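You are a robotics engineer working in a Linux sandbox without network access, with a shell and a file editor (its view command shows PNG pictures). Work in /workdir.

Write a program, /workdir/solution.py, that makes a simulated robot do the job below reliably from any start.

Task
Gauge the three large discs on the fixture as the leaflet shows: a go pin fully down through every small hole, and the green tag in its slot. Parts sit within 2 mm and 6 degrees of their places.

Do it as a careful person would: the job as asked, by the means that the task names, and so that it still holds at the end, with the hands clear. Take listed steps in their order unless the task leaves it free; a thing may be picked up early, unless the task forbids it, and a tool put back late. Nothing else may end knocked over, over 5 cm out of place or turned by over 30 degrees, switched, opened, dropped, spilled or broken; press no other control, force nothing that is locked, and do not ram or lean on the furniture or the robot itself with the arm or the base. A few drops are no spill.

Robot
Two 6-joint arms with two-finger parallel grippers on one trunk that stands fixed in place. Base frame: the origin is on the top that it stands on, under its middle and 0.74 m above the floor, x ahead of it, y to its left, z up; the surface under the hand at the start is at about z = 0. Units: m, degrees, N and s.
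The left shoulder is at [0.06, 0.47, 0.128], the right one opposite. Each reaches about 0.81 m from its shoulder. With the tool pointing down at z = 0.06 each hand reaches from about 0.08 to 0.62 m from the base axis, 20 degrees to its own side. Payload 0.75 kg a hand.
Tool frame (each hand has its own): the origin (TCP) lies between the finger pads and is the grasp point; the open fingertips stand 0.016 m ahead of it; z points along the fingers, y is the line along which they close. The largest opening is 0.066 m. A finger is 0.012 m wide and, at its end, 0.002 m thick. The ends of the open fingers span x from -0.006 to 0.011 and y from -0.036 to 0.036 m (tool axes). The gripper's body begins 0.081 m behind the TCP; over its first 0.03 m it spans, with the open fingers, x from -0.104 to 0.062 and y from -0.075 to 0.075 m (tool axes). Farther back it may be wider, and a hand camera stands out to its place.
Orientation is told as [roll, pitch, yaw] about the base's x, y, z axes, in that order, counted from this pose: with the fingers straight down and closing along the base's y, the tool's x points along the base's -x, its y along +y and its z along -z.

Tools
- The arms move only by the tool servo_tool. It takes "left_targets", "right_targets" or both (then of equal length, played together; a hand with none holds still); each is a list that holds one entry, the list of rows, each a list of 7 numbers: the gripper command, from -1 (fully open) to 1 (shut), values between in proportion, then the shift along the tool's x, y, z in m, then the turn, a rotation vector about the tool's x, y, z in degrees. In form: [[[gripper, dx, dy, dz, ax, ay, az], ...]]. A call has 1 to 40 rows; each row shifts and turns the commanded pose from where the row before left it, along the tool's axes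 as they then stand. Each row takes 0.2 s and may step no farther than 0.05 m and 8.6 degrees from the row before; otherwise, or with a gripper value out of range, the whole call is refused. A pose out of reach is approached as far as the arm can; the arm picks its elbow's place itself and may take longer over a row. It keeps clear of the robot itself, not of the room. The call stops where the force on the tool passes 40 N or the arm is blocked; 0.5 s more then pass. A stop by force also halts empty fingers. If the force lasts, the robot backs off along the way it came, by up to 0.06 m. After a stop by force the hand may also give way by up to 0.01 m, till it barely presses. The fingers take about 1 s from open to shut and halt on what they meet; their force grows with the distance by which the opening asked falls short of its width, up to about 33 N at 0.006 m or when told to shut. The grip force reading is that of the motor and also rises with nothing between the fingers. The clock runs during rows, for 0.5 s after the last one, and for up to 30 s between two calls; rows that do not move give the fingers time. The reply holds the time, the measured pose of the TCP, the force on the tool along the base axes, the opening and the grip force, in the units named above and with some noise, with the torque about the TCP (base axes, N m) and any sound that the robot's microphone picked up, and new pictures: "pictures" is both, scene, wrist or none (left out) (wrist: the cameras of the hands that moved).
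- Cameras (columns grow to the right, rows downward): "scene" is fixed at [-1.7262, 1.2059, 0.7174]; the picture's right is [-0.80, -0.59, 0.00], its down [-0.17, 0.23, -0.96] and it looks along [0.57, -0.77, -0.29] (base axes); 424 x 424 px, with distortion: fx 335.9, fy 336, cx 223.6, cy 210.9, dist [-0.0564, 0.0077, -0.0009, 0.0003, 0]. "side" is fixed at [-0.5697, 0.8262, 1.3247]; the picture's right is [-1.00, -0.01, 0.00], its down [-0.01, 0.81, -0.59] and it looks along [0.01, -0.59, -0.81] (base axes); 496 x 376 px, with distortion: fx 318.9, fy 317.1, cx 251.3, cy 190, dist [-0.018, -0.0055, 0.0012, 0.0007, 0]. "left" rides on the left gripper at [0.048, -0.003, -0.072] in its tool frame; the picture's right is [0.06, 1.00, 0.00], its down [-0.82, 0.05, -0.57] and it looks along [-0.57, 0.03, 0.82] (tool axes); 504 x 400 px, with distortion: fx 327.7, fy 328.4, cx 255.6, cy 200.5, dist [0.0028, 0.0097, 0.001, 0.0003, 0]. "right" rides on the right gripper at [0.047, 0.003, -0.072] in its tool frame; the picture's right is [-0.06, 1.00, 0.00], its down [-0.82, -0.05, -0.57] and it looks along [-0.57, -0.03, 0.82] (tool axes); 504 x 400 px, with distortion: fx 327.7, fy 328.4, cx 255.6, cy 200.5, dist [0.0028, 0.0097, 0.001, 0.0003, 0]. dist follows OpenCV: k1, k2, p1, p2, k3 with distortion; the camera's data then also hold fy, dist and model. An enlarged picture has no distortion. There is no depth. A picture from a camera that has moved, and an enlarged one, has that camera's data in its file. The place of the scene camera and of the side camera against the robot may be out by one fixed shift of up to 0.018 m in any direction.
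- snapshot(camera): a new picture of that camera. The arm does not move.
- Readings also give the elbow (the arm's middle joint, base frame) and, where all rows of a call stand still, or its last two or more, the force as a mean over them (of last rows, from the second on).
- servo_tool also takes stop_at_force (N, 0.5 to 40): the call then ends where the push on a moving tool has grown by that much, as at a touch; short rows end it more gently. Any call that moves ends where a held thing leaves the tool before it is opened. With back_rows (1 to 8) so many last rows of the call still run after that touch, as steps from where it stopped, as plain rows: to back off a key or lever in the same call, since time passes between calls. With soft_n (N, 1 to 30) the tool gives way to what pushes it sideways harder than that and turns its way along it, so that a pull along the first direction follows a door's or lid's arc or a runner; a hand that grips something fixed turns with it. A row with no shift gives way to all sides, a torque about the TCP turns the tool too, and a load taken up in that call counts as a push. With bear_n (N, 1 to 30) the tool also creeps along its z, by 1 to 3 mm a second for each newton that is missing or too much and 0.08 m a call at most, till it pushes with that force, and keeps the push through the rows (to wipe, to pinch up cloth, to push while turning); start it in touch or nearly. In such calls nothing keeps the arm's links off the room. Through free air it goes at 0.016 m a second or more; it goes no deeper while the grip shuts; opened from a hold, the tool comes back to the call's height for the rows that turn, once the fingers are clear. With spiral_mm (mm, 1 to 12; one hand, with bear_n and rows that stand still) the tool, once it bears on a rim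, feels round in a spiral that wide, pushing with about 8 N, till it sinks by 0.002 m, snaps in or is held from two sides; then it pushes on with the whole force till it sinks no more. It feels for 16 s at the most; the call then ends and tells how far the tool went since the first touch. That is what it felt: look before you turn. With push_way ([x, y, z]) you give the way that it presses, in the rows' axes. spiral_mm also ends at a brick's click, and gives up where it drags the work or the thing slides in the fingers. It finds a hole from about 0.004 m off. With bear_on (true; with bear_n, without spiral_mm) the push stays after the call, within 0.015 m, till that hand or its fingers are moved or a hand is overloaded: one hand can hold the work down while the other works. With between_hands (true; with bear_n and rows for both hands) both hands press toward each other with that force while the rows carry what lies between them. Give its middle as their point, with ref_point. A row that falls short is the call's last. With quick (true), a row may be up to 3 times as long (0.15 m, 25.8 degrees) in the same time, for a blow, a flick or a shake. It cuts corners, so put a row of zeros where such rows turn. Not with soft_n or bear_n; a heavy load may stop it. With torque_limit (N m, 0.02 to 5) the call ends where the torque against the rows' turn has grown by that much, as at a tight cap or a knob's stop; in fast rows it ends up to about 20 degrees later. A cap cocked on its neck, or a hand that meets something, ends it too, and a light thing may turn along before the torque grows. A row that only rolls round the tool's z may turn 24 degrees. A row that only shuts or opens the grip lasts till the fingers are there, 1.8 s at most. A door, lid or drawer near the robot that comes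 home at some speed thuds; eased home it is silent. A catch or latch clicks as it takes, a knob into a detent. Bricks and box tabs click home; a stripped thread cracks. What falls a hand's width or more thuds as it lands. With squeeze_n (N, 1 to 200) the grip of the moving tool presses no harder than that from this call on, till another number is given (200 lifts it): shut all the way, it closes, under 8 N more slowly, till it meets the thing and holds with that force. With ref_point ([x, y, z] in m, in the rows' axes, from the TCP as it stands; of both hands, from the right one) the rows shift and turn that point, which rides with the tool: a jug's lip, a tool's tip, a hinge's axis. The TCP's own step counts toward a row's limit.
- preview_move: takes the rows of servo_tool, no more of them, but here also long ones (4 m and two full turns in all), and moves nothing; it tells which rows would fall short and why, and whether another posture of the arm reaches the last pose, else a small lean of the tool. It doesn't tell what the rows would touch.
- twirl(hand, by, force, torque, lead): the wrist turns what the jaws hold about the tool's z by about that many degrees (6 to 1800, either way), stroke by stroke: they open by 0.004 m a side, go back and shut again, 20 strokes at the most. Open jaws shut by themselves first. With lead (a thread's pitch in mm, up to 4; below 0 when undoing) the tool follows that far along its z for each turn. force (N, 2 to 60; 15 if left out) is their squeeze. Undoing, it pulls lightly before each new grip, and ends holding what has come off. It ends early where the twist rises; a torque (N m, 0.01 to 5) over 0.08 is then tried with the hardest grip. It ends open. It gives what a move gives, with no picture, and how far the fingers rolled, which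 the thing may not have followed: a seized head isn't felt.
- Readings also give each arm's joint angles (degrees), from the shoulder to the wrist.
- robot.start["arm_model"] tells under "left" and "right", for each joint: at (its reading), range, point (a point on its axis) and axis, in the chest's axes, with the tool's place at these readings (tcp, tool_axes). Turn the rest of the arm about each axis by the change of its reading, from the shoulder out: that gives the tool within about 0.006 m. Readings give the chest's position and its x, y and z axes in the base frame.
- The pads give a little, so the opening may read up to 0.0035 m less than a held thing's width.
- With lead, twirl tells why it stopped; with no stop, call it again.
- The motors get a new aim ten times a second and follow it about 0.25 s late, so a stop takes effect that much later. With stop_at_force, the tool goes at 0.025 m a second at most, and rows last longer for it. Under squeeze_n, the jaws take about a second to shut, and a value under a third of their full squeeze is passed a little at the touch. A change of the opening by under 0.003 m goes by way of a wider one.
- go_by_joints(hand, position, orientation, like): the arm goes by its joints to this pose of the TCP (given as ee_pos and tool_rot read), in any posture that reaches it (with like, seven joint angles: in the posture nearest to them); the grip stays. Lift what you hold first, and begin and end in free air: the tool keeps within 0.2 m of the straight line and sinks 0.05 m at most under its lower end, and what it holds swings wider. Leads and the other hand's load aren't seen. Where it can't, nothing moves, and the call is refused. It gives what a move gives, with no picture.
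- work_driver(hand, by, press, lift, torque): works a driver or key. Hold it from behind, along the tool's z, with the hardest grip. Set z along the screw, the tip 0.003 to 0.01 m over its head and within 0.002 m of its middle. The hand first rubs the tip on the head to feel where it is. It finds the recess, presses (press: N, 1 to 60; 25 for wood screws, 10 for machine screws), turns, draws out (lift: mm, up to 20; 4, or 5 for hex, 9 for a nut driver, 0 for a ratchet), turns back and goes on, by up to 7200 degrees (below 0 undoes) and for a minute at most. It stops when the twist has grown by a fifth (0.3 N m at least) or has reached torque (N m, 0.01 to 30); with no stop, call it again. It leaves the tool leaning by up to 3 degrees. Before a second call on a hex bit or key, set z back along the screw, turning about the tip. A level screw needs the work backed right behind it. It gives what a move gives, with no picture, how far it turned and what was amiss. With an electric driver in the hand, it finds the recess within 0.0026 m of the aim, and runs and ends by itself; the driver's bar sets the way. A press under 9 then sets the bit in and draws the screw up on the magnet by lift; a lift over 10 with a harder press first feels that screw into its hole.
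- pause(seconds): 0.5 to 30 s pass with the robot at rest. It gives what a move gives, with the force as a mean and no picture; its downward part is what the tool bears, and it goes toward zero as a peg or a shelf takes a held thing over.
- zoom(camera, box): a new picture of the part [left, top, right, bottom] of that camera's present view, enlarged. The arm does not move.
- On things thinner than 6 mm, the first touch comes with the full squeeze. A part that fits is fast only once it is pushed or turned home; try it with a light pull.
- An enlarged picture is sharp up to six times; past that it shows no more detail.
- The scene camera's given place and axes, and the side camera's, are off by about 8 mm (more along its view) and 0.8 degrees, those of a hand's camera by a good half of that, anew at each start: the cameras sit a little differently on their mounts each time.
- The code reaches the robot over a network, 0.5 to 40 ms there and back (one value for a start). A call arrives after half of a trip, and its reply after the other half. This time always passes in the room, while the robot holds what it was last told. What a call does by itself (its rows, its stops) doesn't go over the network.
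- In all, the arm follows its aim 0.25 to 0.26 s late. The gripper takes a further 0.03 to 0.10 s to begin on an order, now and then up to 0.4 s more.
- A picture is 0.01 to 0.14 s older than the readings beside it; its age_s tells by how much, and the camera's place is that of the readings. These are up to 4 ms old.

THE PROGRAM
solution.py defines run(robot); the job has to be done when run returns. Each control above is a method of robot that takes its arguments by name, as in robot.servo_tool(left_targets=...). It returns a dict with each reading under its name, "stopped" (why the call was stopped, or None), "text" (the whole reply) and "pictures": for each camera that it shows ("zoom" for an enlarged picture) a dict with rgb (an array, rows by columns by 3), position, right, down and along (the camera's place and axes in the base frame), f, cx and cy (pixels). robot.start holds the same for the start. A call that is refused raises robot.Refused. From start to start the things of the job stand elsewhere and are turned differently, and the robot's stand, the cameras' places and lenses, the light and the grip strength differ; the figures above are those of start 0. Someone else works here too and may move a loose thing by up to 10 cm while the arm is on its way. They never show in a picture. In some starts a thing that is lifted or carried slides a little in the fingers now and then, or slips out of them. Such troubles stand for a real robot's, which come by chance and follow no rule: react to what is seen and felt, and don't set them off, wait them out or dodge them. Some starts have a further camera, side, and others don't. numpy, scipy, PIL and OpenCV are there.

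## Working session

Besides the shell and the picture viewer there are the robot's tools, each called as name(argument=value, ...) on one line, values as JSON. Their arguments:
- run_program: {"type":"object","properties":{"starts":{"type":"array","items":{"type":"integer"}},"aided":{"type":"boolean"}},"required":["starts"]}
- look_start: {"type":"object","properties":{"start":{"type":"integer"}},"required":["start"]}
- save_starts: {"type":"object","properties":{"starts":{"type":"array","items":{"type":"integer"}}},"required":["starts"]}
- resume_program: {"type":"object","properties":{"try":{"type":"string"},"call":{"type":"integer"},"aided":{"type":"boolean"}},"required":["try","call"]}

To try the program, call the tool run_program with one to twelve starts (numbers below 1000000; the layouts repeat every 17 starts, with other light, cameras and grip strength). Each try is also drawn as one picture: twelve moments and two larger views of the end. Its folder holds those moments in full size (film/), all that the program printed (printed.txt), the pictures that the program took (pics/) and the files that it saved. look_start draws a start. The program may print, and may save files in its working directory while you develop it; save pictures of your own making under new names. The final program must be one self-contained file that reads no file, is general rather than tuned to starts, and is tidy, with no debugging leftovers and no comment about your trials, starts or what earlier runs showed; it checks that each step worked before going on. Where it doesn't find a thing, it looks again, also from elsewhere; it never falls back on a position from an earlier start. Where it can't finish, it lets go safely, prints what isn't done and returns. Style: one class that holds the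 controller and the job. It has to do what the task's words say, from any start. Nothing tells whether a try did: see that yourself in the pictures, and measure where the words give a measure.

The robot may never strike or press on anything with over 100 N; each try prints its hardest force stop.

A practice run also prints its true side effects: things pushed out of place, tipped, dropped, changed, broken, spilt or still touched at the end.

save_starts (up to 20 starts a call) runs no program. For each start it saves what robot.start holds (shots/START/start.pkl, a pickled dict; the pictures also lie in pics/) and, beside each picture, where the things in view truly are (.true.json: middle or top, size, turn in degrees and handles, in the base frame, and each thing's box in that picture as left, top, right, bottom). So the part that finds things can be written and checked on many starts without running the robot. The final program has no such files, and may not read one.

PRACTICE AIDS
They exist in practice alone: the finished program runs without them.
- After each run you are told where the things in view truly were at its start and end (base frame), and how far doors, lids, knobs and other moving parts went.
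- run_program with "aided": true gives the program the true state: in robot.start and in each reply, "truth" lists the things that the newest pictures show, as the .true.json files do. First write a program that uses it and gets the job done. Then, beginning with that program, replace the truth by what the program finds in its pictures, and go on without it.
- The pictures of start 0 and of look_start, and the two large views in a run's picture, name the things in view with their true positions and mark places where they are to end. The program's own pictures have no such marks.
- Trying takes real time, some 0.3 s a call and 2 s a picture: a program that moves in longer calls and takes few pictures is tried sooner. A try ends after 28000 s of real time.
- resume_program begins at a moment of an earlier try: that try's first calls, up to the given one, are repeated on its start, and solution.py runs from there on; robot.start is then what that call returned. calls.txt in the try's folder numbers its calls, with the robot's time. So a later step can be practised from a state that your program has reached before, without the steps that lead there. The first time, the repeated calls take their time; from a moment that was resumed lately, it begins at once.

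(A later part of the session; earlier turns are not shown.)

View /workdir/my/all_side.png

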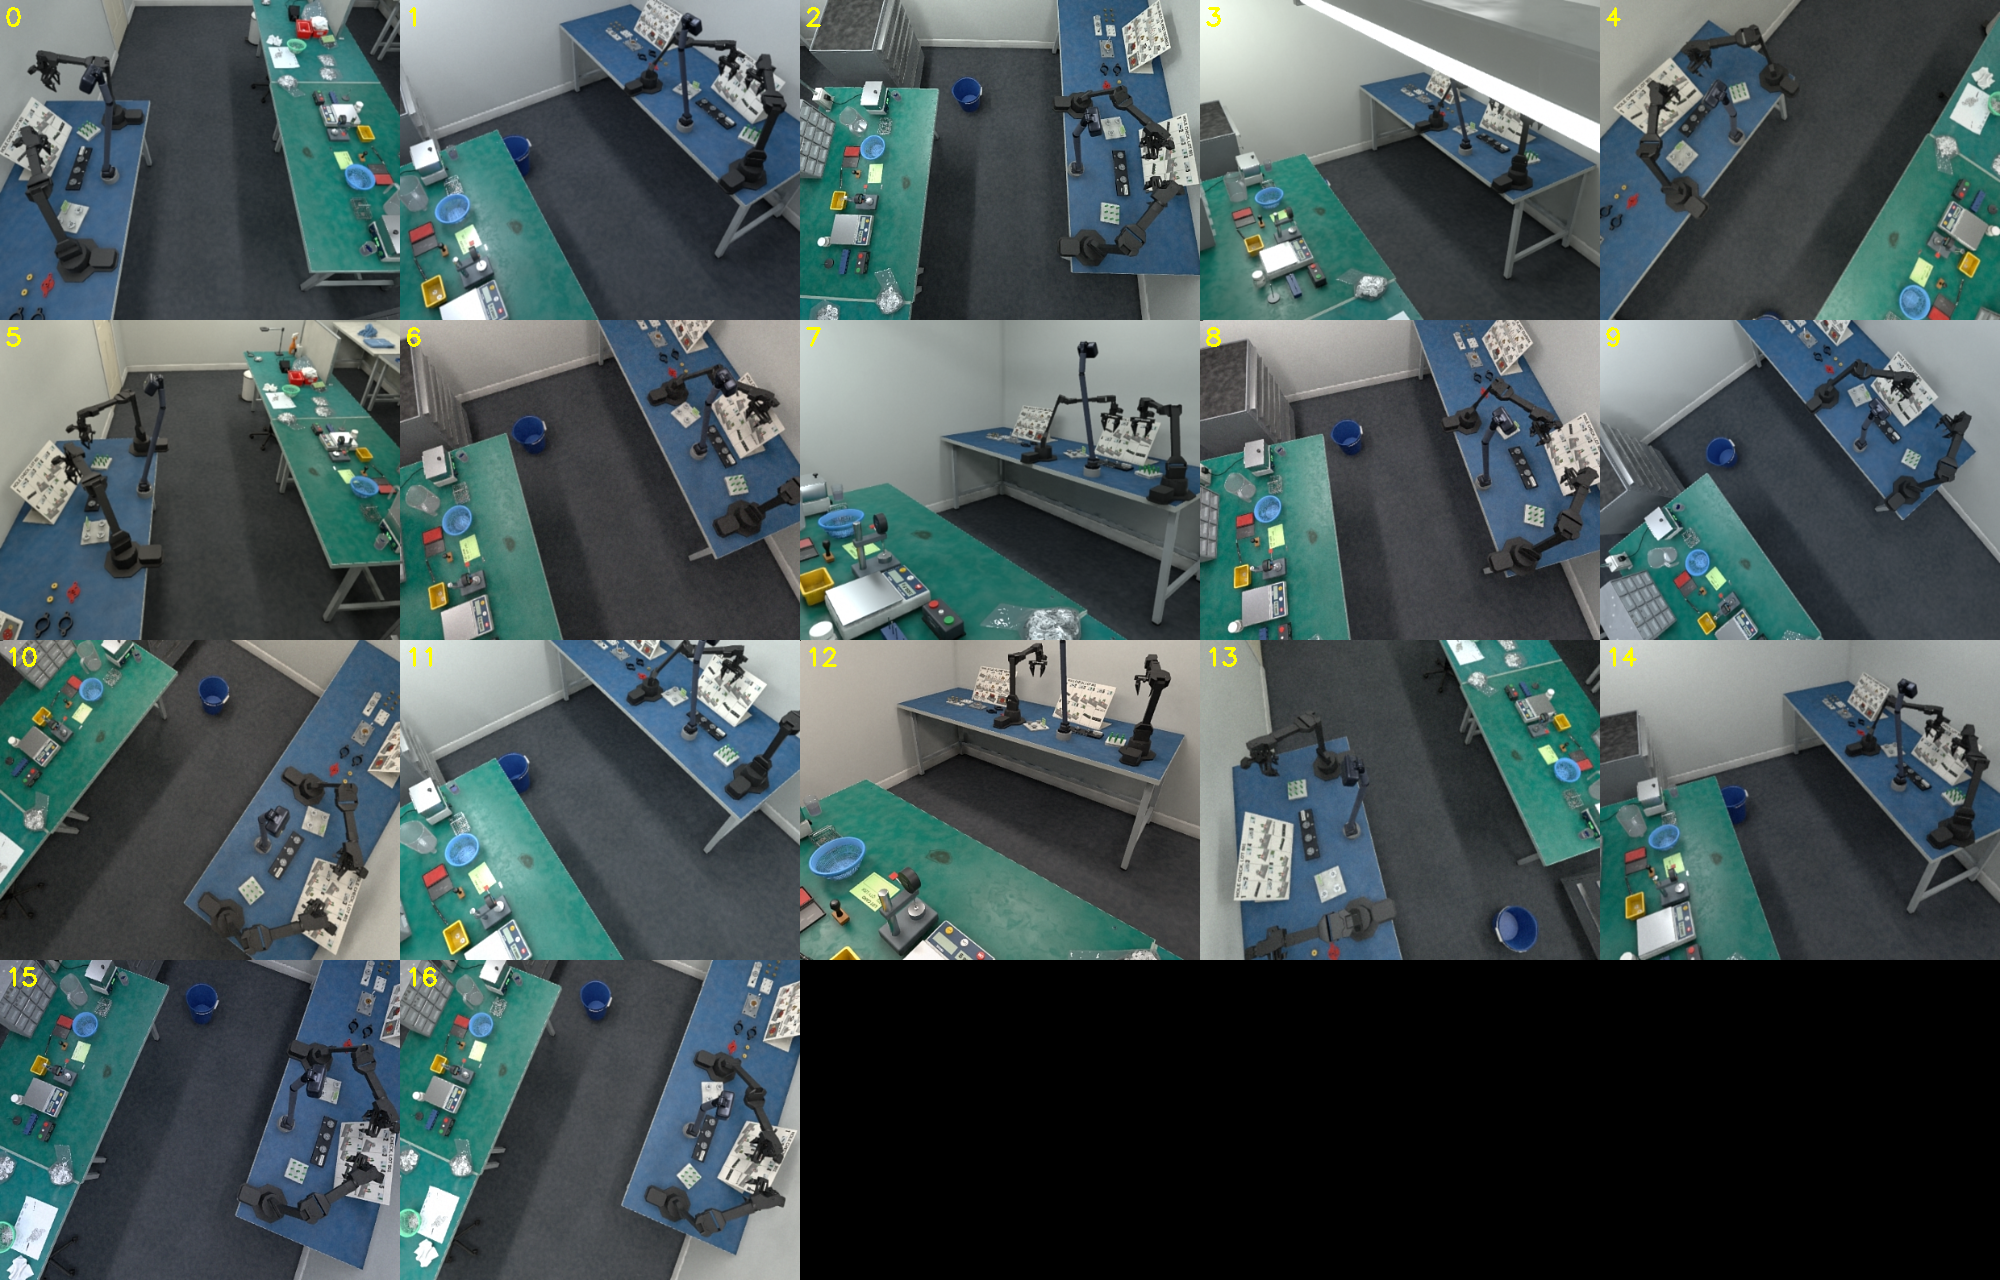

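View /workdir/my/all_scene.png

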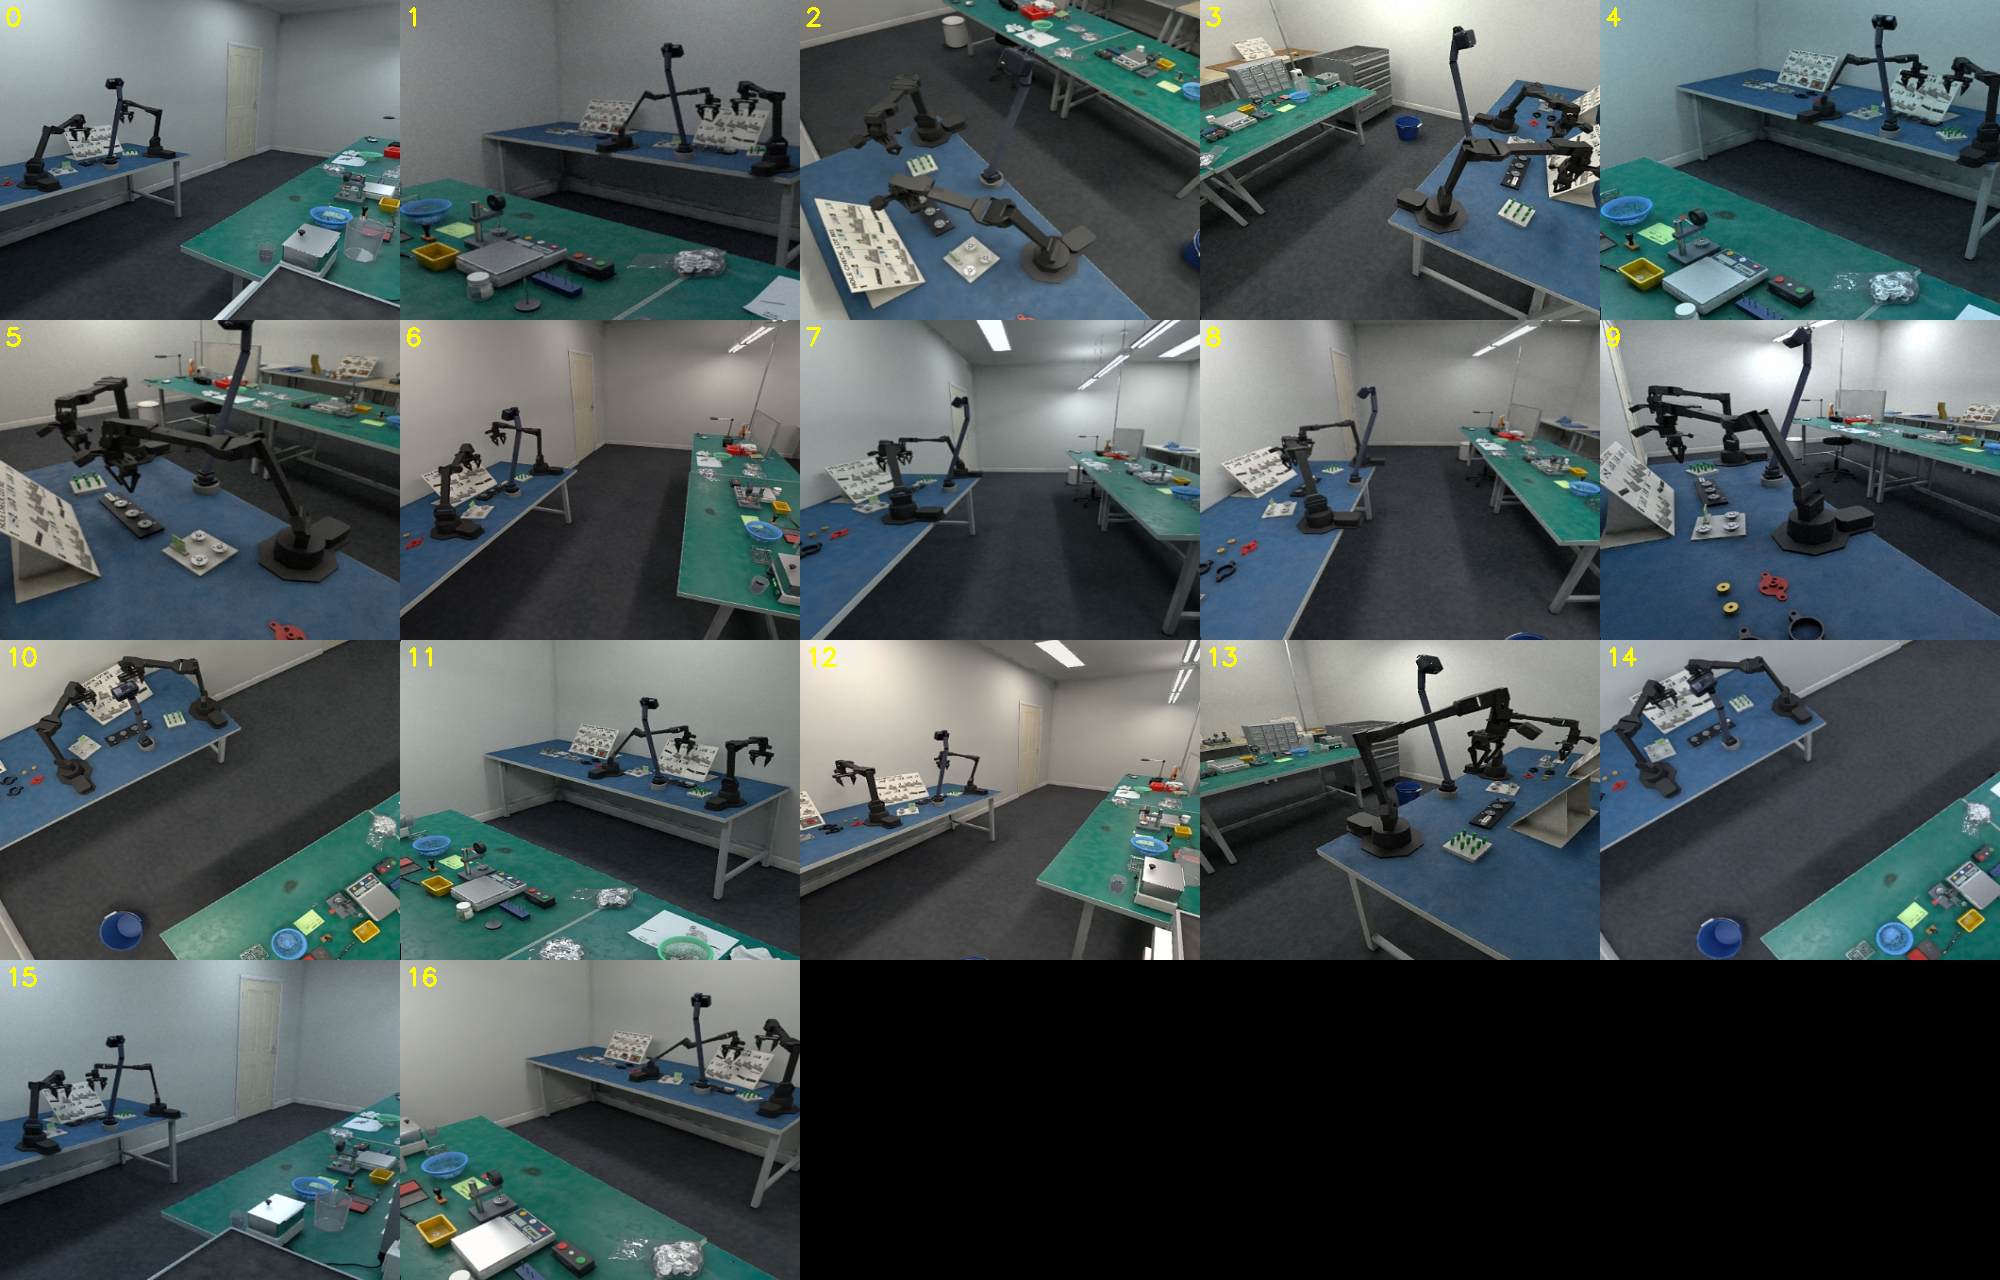

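View /workdir/my/all_left.png

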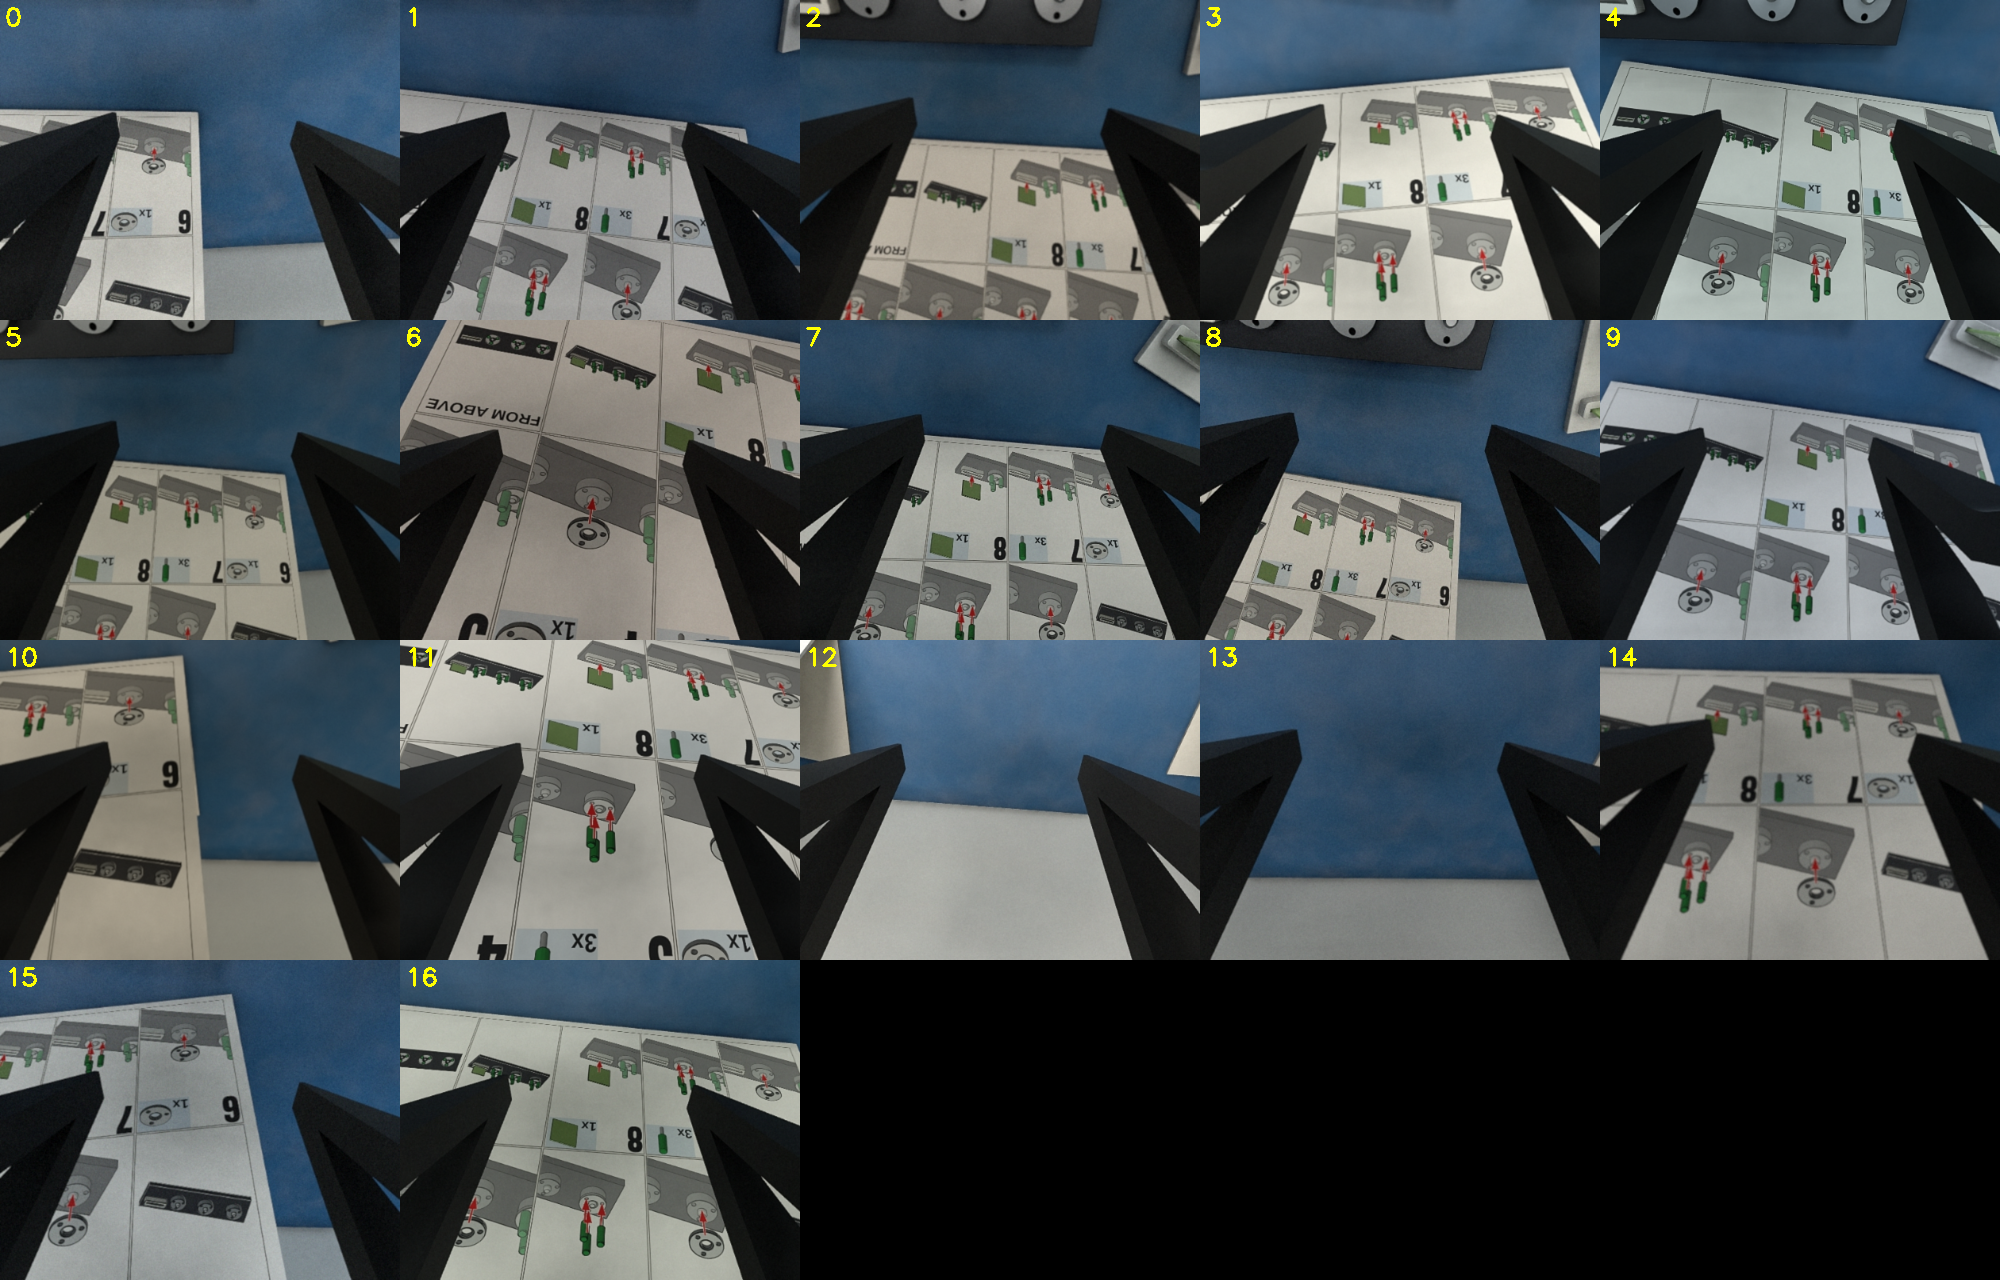

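```bash
cd /workdir; cat > base.py <<'EOF'
import numpy as np, cv2, pickle, json
from scipy.spatial.transform import Rotation as Rot
R0 = np.diag([-1., 1., -1.])
def rot_of(rpy): return Rot.from_euler('xyz', rpy, degrees=True).as_matrix() @ R0
class B:
    def __init__(s, robot):
        s.r = robot; s.last = robot.start; s.log = [robot.start]
        s.cmd = {h: s.pose(h) for h in ('left', 'right')}
        s.g = {'left': -1, 'right': -1}
    def pose(s, h): return np.array(s.last[h+'_ee_pos']), rot_of(s.last[h+'_tool_rot'])
    def call(s, name, **k):
        r = getattr(s.r, name)(**k)
        if 'left_ee_pos' in r: s.last = r
        r = dict(r); r['call'] = (name, k); r['cmd'] = dict(s.cmd)
        s.log.append(r); return r
    def move(s, h, p, R, step=0.03, g=None, **k):
        if g is not None: s.g[h] = g
        p0, Ra = s.cmd[h]; p = np.array(p, float)
        rv = Rot.from_matrix(Ra.T @ R).as_rotvec()
        n = int(max(1, np.ceil(np.linalg.norm(p-p0)/step), np.ceil(np.degrees(np.linalg.norm(rv))/7)))
        rows = []
        for i in range(n):
            Ri = Ra @ Rot.from_rotvec(rv*i/n).as_matrix()
            rows.append([s.g[h], *(Ri.T @ (p-p0)/n), *np.degrees(rv/n)])
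        s.cmd[h] = (p, R)
        r = s.call('servo_tool', **{h+'_targets': [[[float(v) for v in r] for r in rows]]}, **k)
        q, Q = s.pose(h)
        print(h, 'to', p.round(4), 'err mm', ((q-p)*1000).round(1), 'deg', np.degrees(Rot.from_matrix(Q @ R.T).as_rotvec()).round(1), 'F', r[h+'_force'], r[h+'_joint angles'], r['stopped'], r['time'])
        return r
    def save(s): pickle.dump(s.log, open('log.pkl', 'wb'))
EOF
cat base.py > solution.py; cat >> solution.py <<'EOF'
def run(robot):
    b = B(robot)
    try:
        print(robot.start.get('truth'))
        r = b.move('left', [0.28, 0.05, 0.30], rot_of([0, -10, 0]), pictures='wrist')
        print(r['text'])
        r = b.call('zoom', camera='left', box=[126, 100, 378, 300])
        print(r['text']); print({k: v for k, v in r['pictures']['zoom'].items() if k != 'rgb'}, r['pictures']['zoom']['rgb'].shape, r.keys())
        b.move('left', [0.30, 0.0, 0.20], rot_of([0, 25, 0]), pictures='wrist')
        b.move('left', [0.33, 0.06, 0.10], rot_of([0, 25, 0]), pictures='wrist')
        b.call('zoom', camera='left', box=[168, 30, 336, 163])
        b.move('left', [0.30, 0.29, 0.16], rot_of([0, 25, 0]), pictures='wrist')
        b.call('zoom', camera='left', box=[126, 0, 378, 200])
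        b.move('left', [0.26, 0.29, 0.10], rot_of([0, 0, 0]), pictures='wrist')
        b.move('right', [0.35, -0.30, 0.16], rot_of([0, 25, 0]), pictures='wrist')
        b.call('zoom', camera='right', box=[126, 0, 378, 200])
        b.move('right', [0.29, -0.30, 0.10], rot_of([0, 0, 0]), pictures='wrist')
        b.move('right', [0.33, -0.11, 0.10], rot_of([0, 25, 0]), pictures='wrist')
        b.move('right', [0.27, -0.11, 0.08], rot_of([0, 0, 0]), pictures='both')
        print(b.last.get('truth'))
        b.call('zoom', camera='scene', box=[160, 260, 260, 360])
        b.call('zoom', camera='scene', box=[90, 200, 190, 300])
    finally:
        b.save()
EOF
```

```text
(no output)
```

run_program(starts=[5], aided=true)

```text
start 5: the program ran to its end; ended at 13 s after 15 calls; force stops 0; side effects: none; picture: runs/002_start5/film.png
truly, at the start (base frame, m): gauged tag middle [0.294, 0.259, 0.041], turned -83.0 degrees; large flange disc middle [0.21, 0.328, 0.027], turned -31.0 degrees; go pin middle [0.303, -0.257, 0.03], turned -99.0 degrees; go pin middle [0.297, -0.292, 0.03], turned -99.0 degrees; large flange disc middle [0.219, 0.248, 0.027], turned 32.0 degrees; go pin middle [0.338, -0.263, 0.03], turned -99.0 degrees; go pin middle [0.332, -0.298, 0.03], turned -99.0 degrees; go pin middle [0.327, -0.334, 0.03], turned -99.0 degrees; large flange disc middle [0.284, 0.337, 0.027], turned -75.0 degrees; go pin middle [0.374, -0.269, 0.03], turned -99.0 degrees; go pin middle [0.368, -0.304, 0.03], turned -99.0 degrees; go pin middle [0.362, -0.34, 0.03], turned -99.0 degrees; pin rack middle [0.332, -0.298, 0.009], turned -99.0 degrees; gauge fixture middle [0.308, -0.01, 0.02], turned -90.0 degrees; leaflet middle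 [0.566, 0.0, 0.133], turned -99.0 degrees; disc stand middle [0.249, 0.292, 0.016], turned -83.0 degrees
truly, at the end (base frame, m): gauged tag middle [0.294, 0.259, 0.041], turned -83.0 degrees; large flange disc middle [0.21, 0.328, 0.027], turned -31.0 degrees; go pin middle [0.303, -0.257, 0.03], turned -99.0 degrees; go pin middle [0.297, -0.292, 0.03], turned -99.0 degrees; go pin middle [0.291, -0.328, 0.03], turned -99.0 degrees; large flange disc middle [0.219, 0.248, 0.027], turned 32.0 degrees; go pin middle [0.338, -0.263, 0.03], turned -99.0 degrees; go pin middle [0.332, -0.298, 0.03], turned -99.0 degrees; go pin middle [0.327, -0.334, 0.03], turned -99.0 degrees; large flange disc middle [0.284, 0.337, 0.027], turned -75.0 degrees; go pin middle [0.374, -0.269, 0.03], turned -99.0 degrees; gauge fixture middle [0.308, -0.01, 0.02], turned -90.0 degrees; disc stand middle [0.249, 0.292, 0.016], turned -83.0 degrees; pin rack middle [0.332, -0.298, 0.009], turned -99.0 degrees; leaflet middle [0.566, 0.0, 0.133], turned -99.0 degrees; thumb nut middle [0.378, 0.605, 0.008], turned -90.0 degrees
-1.6  1.4] deg [-0.  -0.5 -0.1] F [-7.6, -7.2, -1.1] [45.4, 32.3, 0.0, 70.5, 17.3, 94.7, 44.2] None 12.1
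right to [ 0.27 -0.11  0.08] err mm [-0.7  1.8 -4.7] deg [-0.6  0.6  0.1] F [5.6, 8.7, -1.3] [59.9, 17.4, 0.0, 96.5, 0.3, 67.0, 59.6] None 13.5
[{'name': 'gauged tag', 'centre': [0.294, 0.259, 0.041], 'size': [0.05, 0.002, 0.056], 'yaw': -83.0, 'tilt': 0, 'foot_top_z': [0.013, 0.069]}, {'name': 'large flange disc', 'centre': [0.21, 0.328, 0.027], 'size': [0.044, 0.044, 0.005], 'yaw': -31.0, 'tilt': 0, 'foot_top_z': [0.024, 0.029]}, {'name': 'go pin', 'centre': [0.303, -0.257, 0.03], 'size': [0.012, 0.012, 0.05], 'yaw': -99.0, 'tilt': 0, 'foot_top_z': [0.005, 0.055]}, {'name': 'go pin', 'centre': [0.297, -0.292, 0.03], 'size': [0.012, 0.012, 0.05], 'yaw': -99.0, 'tilt': 0, 'foot_top_z': [0.005, 0.055]}, {'name': 'go pin', 'centre': [0.291, -0.328, 0.03], 'size': [0.012, 0.012, 0.05], 'yaw': -99.0, 'tilt': 0, 'foot_top_z': [0.005, 0.055]}, {'name': 'large flange disc', 'centre': [0.219, 0.248, 0.027], 'size': [0.044, 0.044, 0.005], 'yaw': 32.0, 'tilt': 0, 'foot_top_z': [0.024, 0.029]}, {'name': 'go pin', 'centre': [0.338, -0.263, 0.03], 'size': [0.012, 0.012, 0.05], 'yaw': -99.0, 'tilt': 0, 'foot_top_z': [0.005, 0.055]}, {'name': 'go pin', 'centre': [0.332, -0.298, 0.03], 'size': [0.012, 0.012, 0.05], 'yaw': -99.0, 'tilt': 0, 'foot_top_z': [0.005, 0.055]}, {'name': 'go pin', 'centre': [0.327, -0.334, 0.03], 'size': [0.012, 0.012, 0.05], 'yaw': -99.0, 'tilt': 0, 'foot_top_z': [0.005, 0.055]}, {'name': 'large flange disc', 'centre': [0.284, 0.337, 0.027], 'size': [0.044, 0.044, 0.005], 'yaw': -75.0, 'tilt': 0, 'foot_top_z': [0.024, 0.029]}, {'name': 'go pin', 'centre': [0.374, -0.269, 0.03], 'size': [0.012, 0.012, 0.05], 'yaw': -99.0, 'tilt': 0, 'foot_top_z': [0.005, 0.055]}, {'name': 'go pin', 'centre': [0.368, -0.304, 0.03], 'size': [0.012, 0.012, 0.05], 'yaw': -99.0, 'tilt':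 0, 'foot_top_z': [0.005, 0.055]}, {'name': 'go pin', 'centre': [0.362, -0.34, 0.03], 'size': [0.012, 0.012, 0.05], 'yaw': -99.0, 'tilt': 0, 'foot_top_z': [0.005, 0.055]}, {'name': 'gauge fixture', 'centre': [0.308, -0.01, 0.02], 'size': [0.3, 0.084, 0.04], 'yaw': -90.0, 'tilt': 0, 'foot_top_z': [0.0, 0.04]}, {'name': 'disc stand', 'centre': [0.249, 0.292, 0.016], 'size': [0.15, 0.145, 0.031], 'yaw': -83.0, 'tilt': 0, 'foot_top_z': [0.0, 0.031]}, {'name': 'pin rack', 'centre': [0.332, -0.298, 0.009], 'size': [0.115, 0.115, 0.017], 'yaw': -99.0, 'tilt': 0, 'foot_top_z': [0.0, 0.017]}]
```

```bash
cd /workdir/runs/002_start5; ls . pics film; grep -v "^\[{" printed.txt | cut -c1-900; cat calls.txt | cut -c1-200
```

```text
.:
calls.txt
film
film.png
log.pkl
pics
printed.txt
solution.py

film:
00_0s.png
01_0s.png
02_6s.png
03_6s.png
04_6s.png
05_12s.png
06_12s.png
07_13s.png
08_13s.png
09_13s.png
10_13s.png
11_13s.png

pics:
000_left.json
000_left.png
000_right.json
000_right.png
000_scene.json
000_scene.png
000_side.json
000_side.png
001_left.json
001_left.png
002_zoom.json
002_zoom.png
003_left.json
003_left.png
004_left.json
004_left.png
005_zoom.json
005_zoom.png
006_left.json
006_left.png
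008_zoom.json
008_zoom.png
009_left.json
009_left.png
010_right.json
010_right.png
011_zoom.json
011_zoom.png
012_right.json
012_right.png
013_right.json
013_right.png
015_right.json
015_right.png
015_scene.json
015_scene.png
016_zoom.json
016_zoom.png
017_zoom.json
017_zoom.png
left to [0.28 0.05 0.3 ] err mm [-3.1  0.2  1.7] deg [-0.   0.  -0.3] F [-6.2, 14.9, -10.6] [66.5, 26.1, 0.0, 38.8, -9.7, 110.7, 62.4] None 1.4
time: 1.4
left_ee_pos: [0.2769, 0.0502, 0.3017]
left_tool_rot: [0.0, -10.0, -0.3]
left_force: [-6.2, 14.9, -10.6]
left_ft_torque: [-0.21, -0.01, -0.09]
left_gripper_width: 0.0659
left_gripper_force: 0.1
left_joint angles: [66.5, 26.1, 0.0, 38.8, -9.7, 110.7, 62.4]
left_elbow: [0.134, 0.3, 0.3712]
right_ee_pos: [0.351, -0.2251, 0.2171]
right_tool_rot: [-0.6, 0.7, 0.2]
right_force: [-1.1, -0.5, -0.5]
right_ft_torque: [-0.05, -0.13, -0.01]
right_gripper_width: 0.0659
right_gripper_force: 0.0
right_joint angles: [40.1, 4.6, 0.0, 86.4, 0.0, 89.9, 39.8]
right_elbow: [0.1241, -0.416, 0.4219]
left joints allow a turn about the tool's z of: [230.0, -110.0]
chest position: [-0.0001, 0.0, 0.1279]
chest axes: [[1.0, 0.0, 0.0], [0.0, 1.0, 0.0], [0.0, 0.0, 1.0]]
1.98 times; it has an f, cx and cy of its own
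{'position': array([0.2176, 0.047 , 0.3642]), 'right': array([-0.0525,  0.9985, -0.012 ]), 'down': array([0.7047, 0.0456, 0.7081]), 'along': array([ 0.7076,  0.0287, -0.706 ]), 'f': 649.8, 'cx': 259.1, 'cy': 198.9, 'age_s': 0.04} (396, 504, 3) dict_keys(['stopped', 'text', '1.98 times; it has an f, cx and cy of its own', 'truth', 'pictures', 'call', 'cmd'])
left to [0.3 0.  0.2] err mm [-9.7 22.  44.9] deg [ -0.3 -16.9   0.3] F [2.5, -3.0, 0.3] [60.0, 43.9, 0.0, 18.3, 8.4, 121.3, 64.2] None 2.6
left to [0.33 0.06 0.1 ] err mm [18.6 23.1 52.4] deg [  0.3 -15.8   0.2] F [11.8, -14.2, 1.8] [50.4, 30.4, 0.0, 61.0, 7.0, 94.7, 50.9] None 4.1
left to [0.3  0.29 0.16] err mm [ 3.7 22.1 45.6] deg [ -0.6 -16.3   0.4] F [7.8, -4.3, 1.5] [29.5, -8.1, 0.0, 103.9, 5.0, 91.4, 29.5] None 6.2
left to [0.26 0.29 0.1 ] err mm [19.7 22.6 38. ] deg [ -0.4 -15.8   0.2] F [5.8, -5.5, 1.3] [43.4, -21.7, 0.0, 130.9, -12.3, 59.6, 48.7] None 7.6
right to [ 0.35 -0.3   0.16] err mm [1.2 1.2 4.5] deg [ 0.5 -0.8 -0.3] F [0.5, 0.5, 1.9] [24.4, 11.2, 0.0, 91.2, 10.4, 99.6, 24.3] None 8.9
right to [ 0.29 -0.3   0.1 ] err mm [0.8 1.8 0.9] deg [ 0.1  0.8 -0.2] F [6.6, 4.0, -0.6] [36.3, -7.3, 0.0, 123.5, 0.6, 64.4, 36.1] None 10.2
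right to [ 0.33 -0.11  0.1 ] err mm [ 0.4 -1.6  1.4] deg [-0.  -0.5 -0.1] F [-7.6, -7.2, -1.1] [45.4, 32.3, 0.0, 70.5, 17.3, 94.7, 44.2] None 12.1
right to [ 0.27 -0.11  0.08] err mm [-0.7  1.8 -4.7] deg [-0.6  0.6  0.1] F [5.6, 8.7, -1.3] [59.9, 17.4, 0.0, 96.5, 0.3, 67.0, 59.6] None 13.5
1 1.4 s servo_tool
2 1.5 s zoom
3 2.6 s servo_tool
4 4.1 s servo_tool
5 4.1 s zoom
6 6.2 s servo_tool
7 6.2 s zoom
8 7.6 s servo_tool
9 8.9 s servo_tool
10 8.9 s zoom
11 10.2 s servo_tool
12 12.1 s servo_tool
13 13.5 s servo_tool
14 13.5 s zoom
15 13.5 s zoom
```

View /workdir/runs/002_start5/film.png

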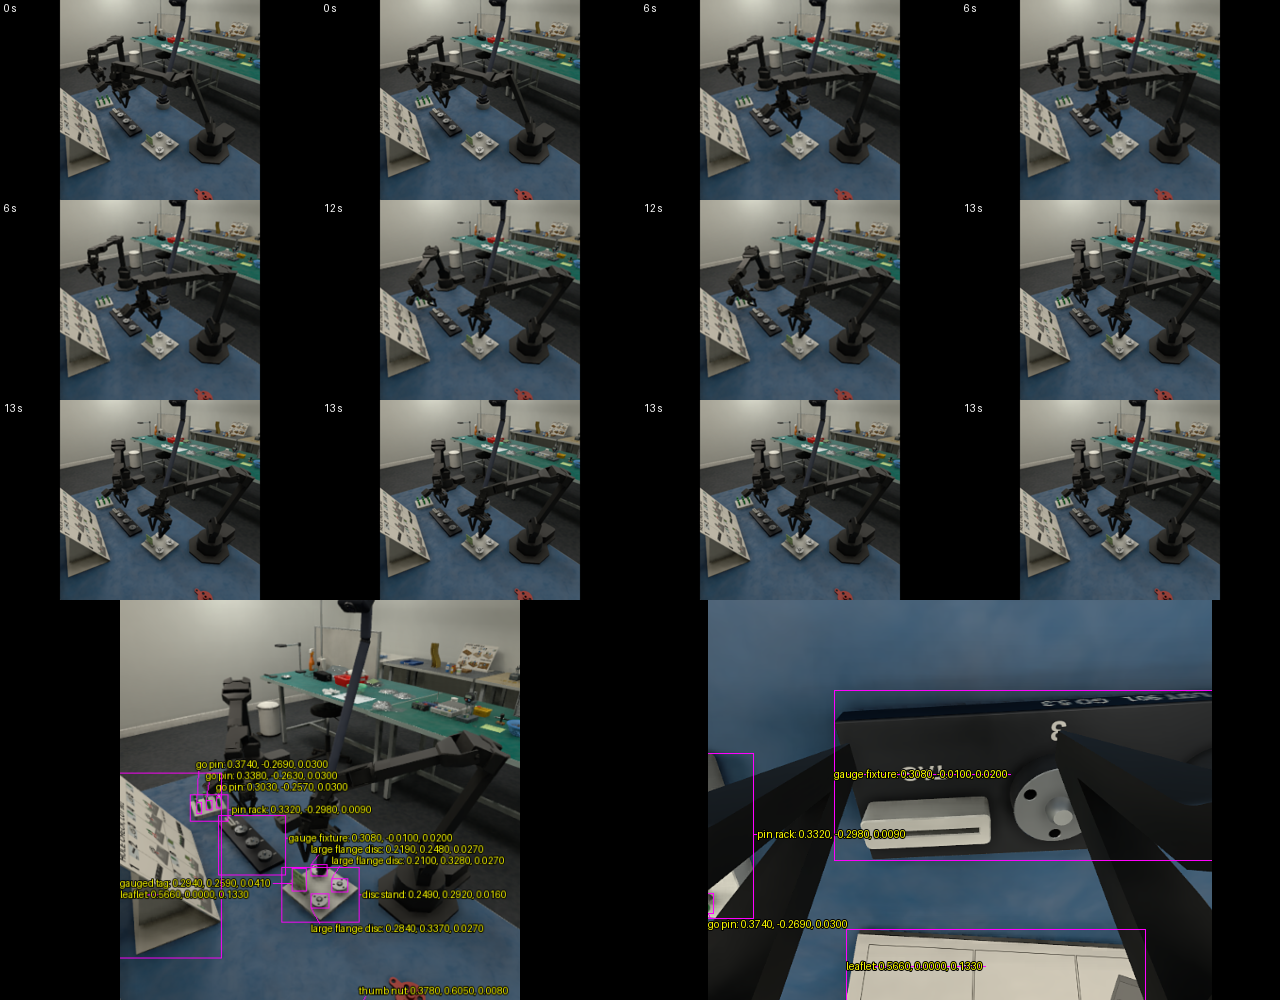

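```bash
cd /workdir; cat > mont.py <<'EOF'
import sys, cv2, numpy as np, os
def mont(ims, cols=3, size=(504,400), names=None):
    out=[]
    for i,im in enumerate(ims):
        s=min(size[0]/im.shape[1], size[1]/im.shape[0])
        if abs(s-1)>0.02: im=cv2.resize(im,None,fx=s,fy=s,interpolation=cv2.INTER_AREA if s<1 else cv2.INTER_CUBIC)
        c=np.zeros((size[1],size[0],3),np.uint8); im=im[:size[1],:size[0]]; c[:im.shape[0],:im.shape[1]]=im
        if names: cv2.putText(c,names[i],(4,16),0,0.55,(0,255,255),1,cv2.LINE_AA)
        out.append(c)
    while len(out)%cols: out.append(np.zeros_like(out[0]))
    return np.vstack([np.hstack(out[i:i+cols]) for i in range(0,len(out),cols)])
if __name__=='__main__':
    fs=sys.argv[3:]
    cv2.imwrite(sys.argv[1], mont([cv2.imread(f) for f in fs], int(sys.argv[2]), names=[os.path.basename(f) for f in fs]))
EOF
cd runs/002_start5/pics; python3 /workdir/mont.py /workdir/my/a.png 3 001_left.png 003_left.png 004_left.png 005_zoom.png 006_left.png 008_zoom.png 009_left.png 010_right.png 011_zoom.png 012_right.png 013_right.png 016_zoom.png
```

```text
(no output)
```

View /workdir/my/a.png

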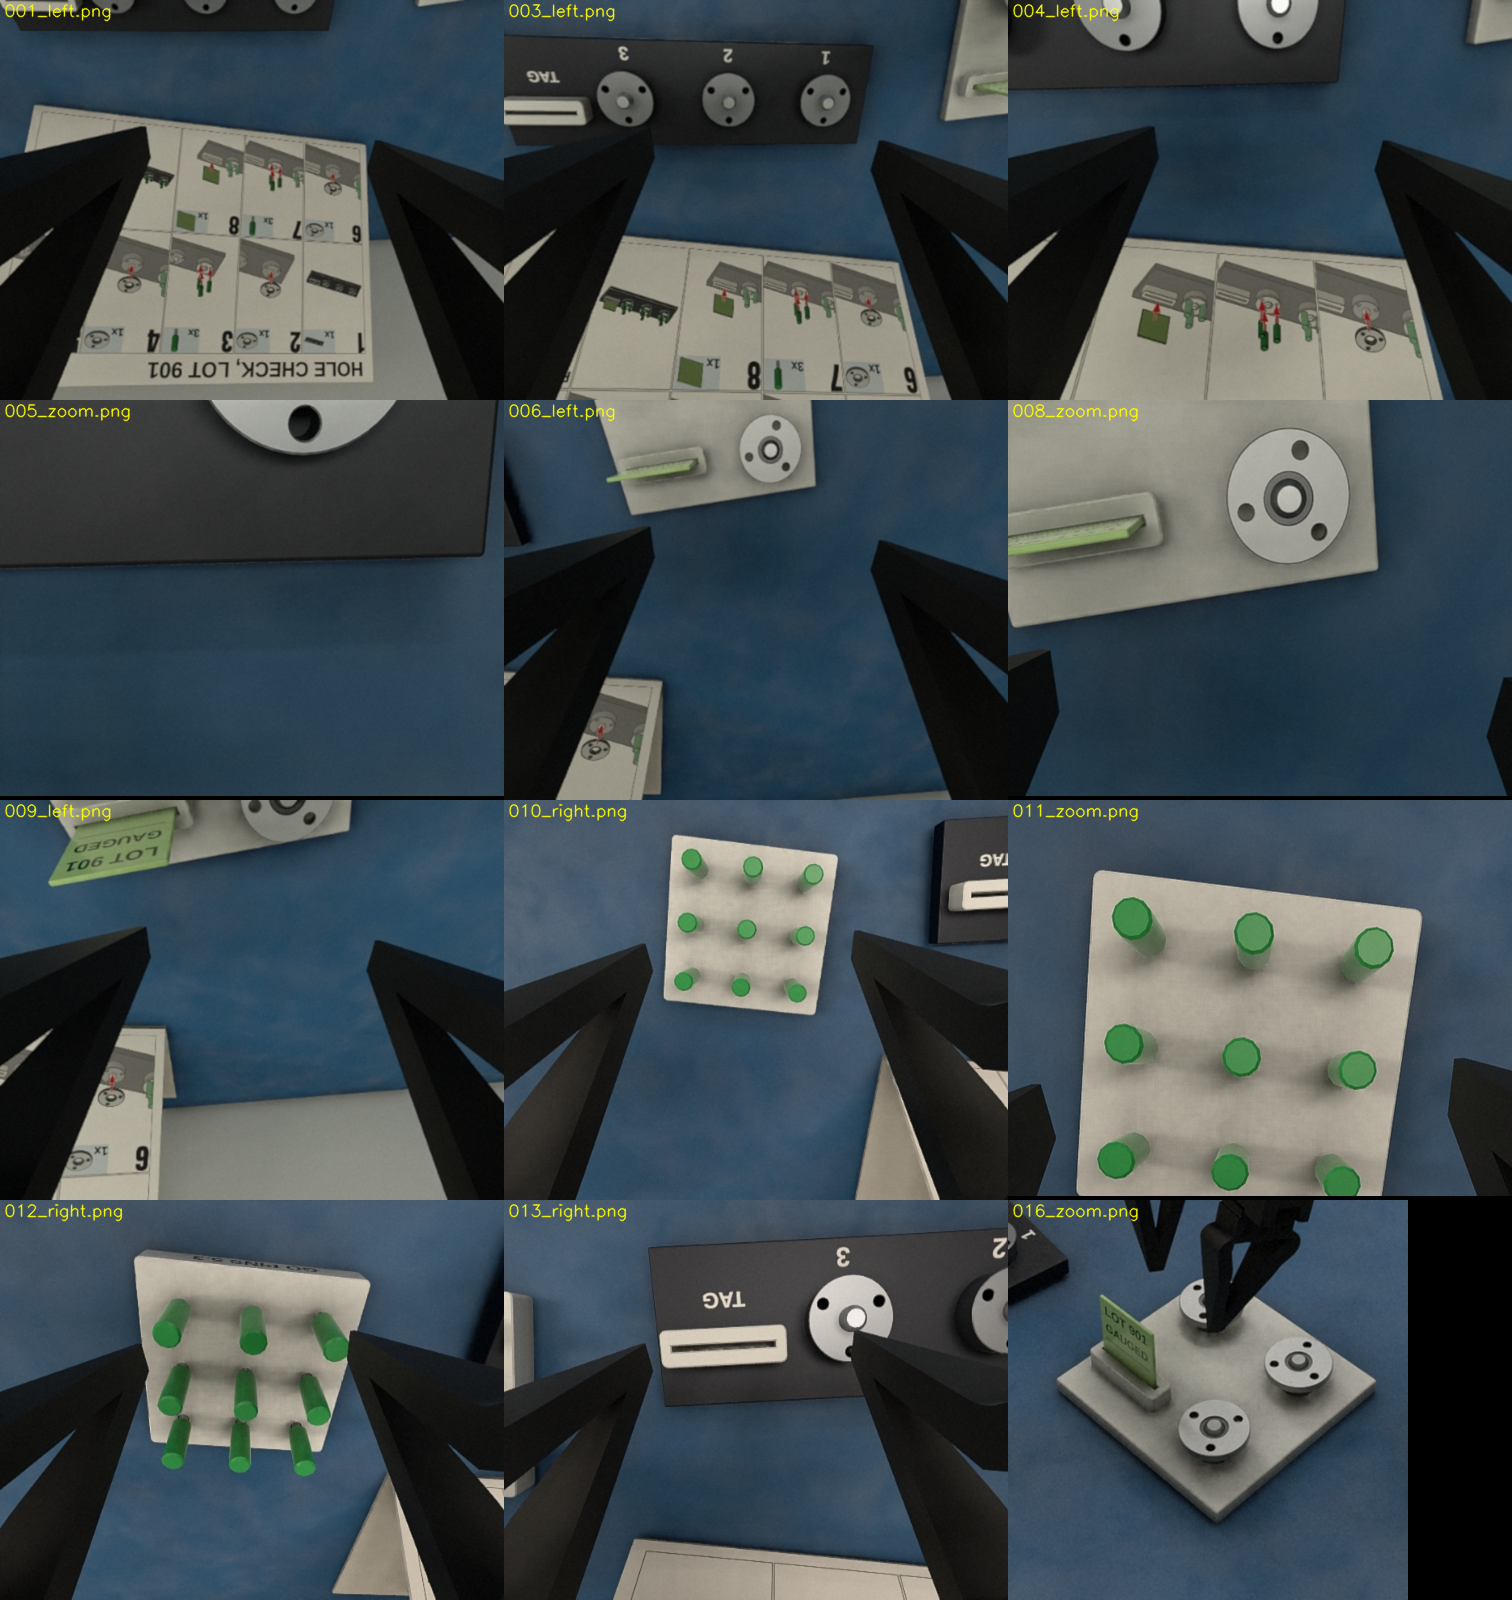

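```bash
cd /workdir; cat base.py > solution.py; cat >> solution.py <<'EOF'
def proj(p, X):
    d = np.array(X) - p['position']
    return np.array([p['cx'] + p['f']*(d@p['right'])/(d@p['along']), p['cy'] + p['f']*(d@p['down'])/(d@p['along'])])
def run(robot):
    b = B(robot)
    def zat(h, c, k):
        w, hh = 252/k, 200/k
        x = np.clip(c[0], w, 504-w); y = np.clip(c[1], hh, 400-hh)
        return b.call('zoom', camera=h, box=[int(x-w), int(y-hh), int(x+w), int(y+hh)])
    def view(h, p, rpy, X, ks):
        r = b.move(h, p, rot_of(rpy), pictures='wrist')
        for k in ks: zat(h, proj(r['pictures'][h], X), k)
    try:
        b.move('right', [0.30, -0.35, 0.22], rot_of([0, 0, 0]))
        r = b.move('left', [0.30, 0.10, 0.28], rot_of([0, -20, 0]), pictures='wrist')
        zat('left', (255, 120), 2); zat('left', (255, 270), 2)
        r = b.move('left', [0.30, -0.10, 0.28], rot_of([0, -20, -20]), pictures='wrist')
        zat('left', (300, 120), 2); zat('left', (300, 270), 2)
        b.cmd['left'] = b.pose('left')
        view('left', [0.24, 0.09, 0.08], [0, -20, 0], [0.308, 0.1, 0.03], [2])
        view('left', [0.30, 0.10, 0.08], [0, 0, 0], [0.308, 0.1, 0.03], [2])
        view('left', [0.34, 0.10, 0.09], [0, 30, 0], [0.308, 0.1, 0.03], [2])
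        b.move('left', [0.33, 0.10, 0.14], rot_of([0, 20, 0]))
        view('left', [0.28, 0.29, 0.16], [0, 30, 0], [0.25, 0.29, 0.03], [2])
        view('left', [0.315, 0.337, 0.09], [0, 30, 0], [0.284, 0.337, 0.03], [2.5])
        view('left', [0.28, 0.337, 0.07], [0, 0, 0], [0.284, 0.337, 0.03], [2])
        view('left', [0.27, 0.337, 0.06], [0, -30, 0], [0.284, 0.337, 0.03], [2])
        b.move('left', [0.27, 0.337, 0.12], rot_of([0, 0, 0]))
        view('left', [0.28, 0.26, 0.11], [0, -10, 0], [0.294, 0.259, 0.04], [2])
        b.move('left', [0.27, 0.337, 0.16], rot_of([0, 0, 0]))
        view('right', [0.30, -0.12, 0.08], [0, 0, 0], [0.308, -0.12, 0.03], [2])
        view('right', [0.34, -0.12, 0.09], [0, 30, 0], [0.308, -0.12, 0.03], [2])
        view('right', [0.308, -0.12, 0.09], [0, 0, 70], [0.308, -0.12, 0.03], [2])
        view('right', [0.308, -0.08, 0.16], [0, 0, 90], [0.308, -0.02, 0.03], [2])
        view('right', [0.26, -0.29, 0.10], [0, -10, 0], [0.297, -0.292, 0.03], [2])
        view('right', [0.25, -0.29, 0.05], [0, -40, 0], [0.297, -0.292, 0.03], [2])
    finally:
        b.save()
EOF
```

```text
(no output)
```

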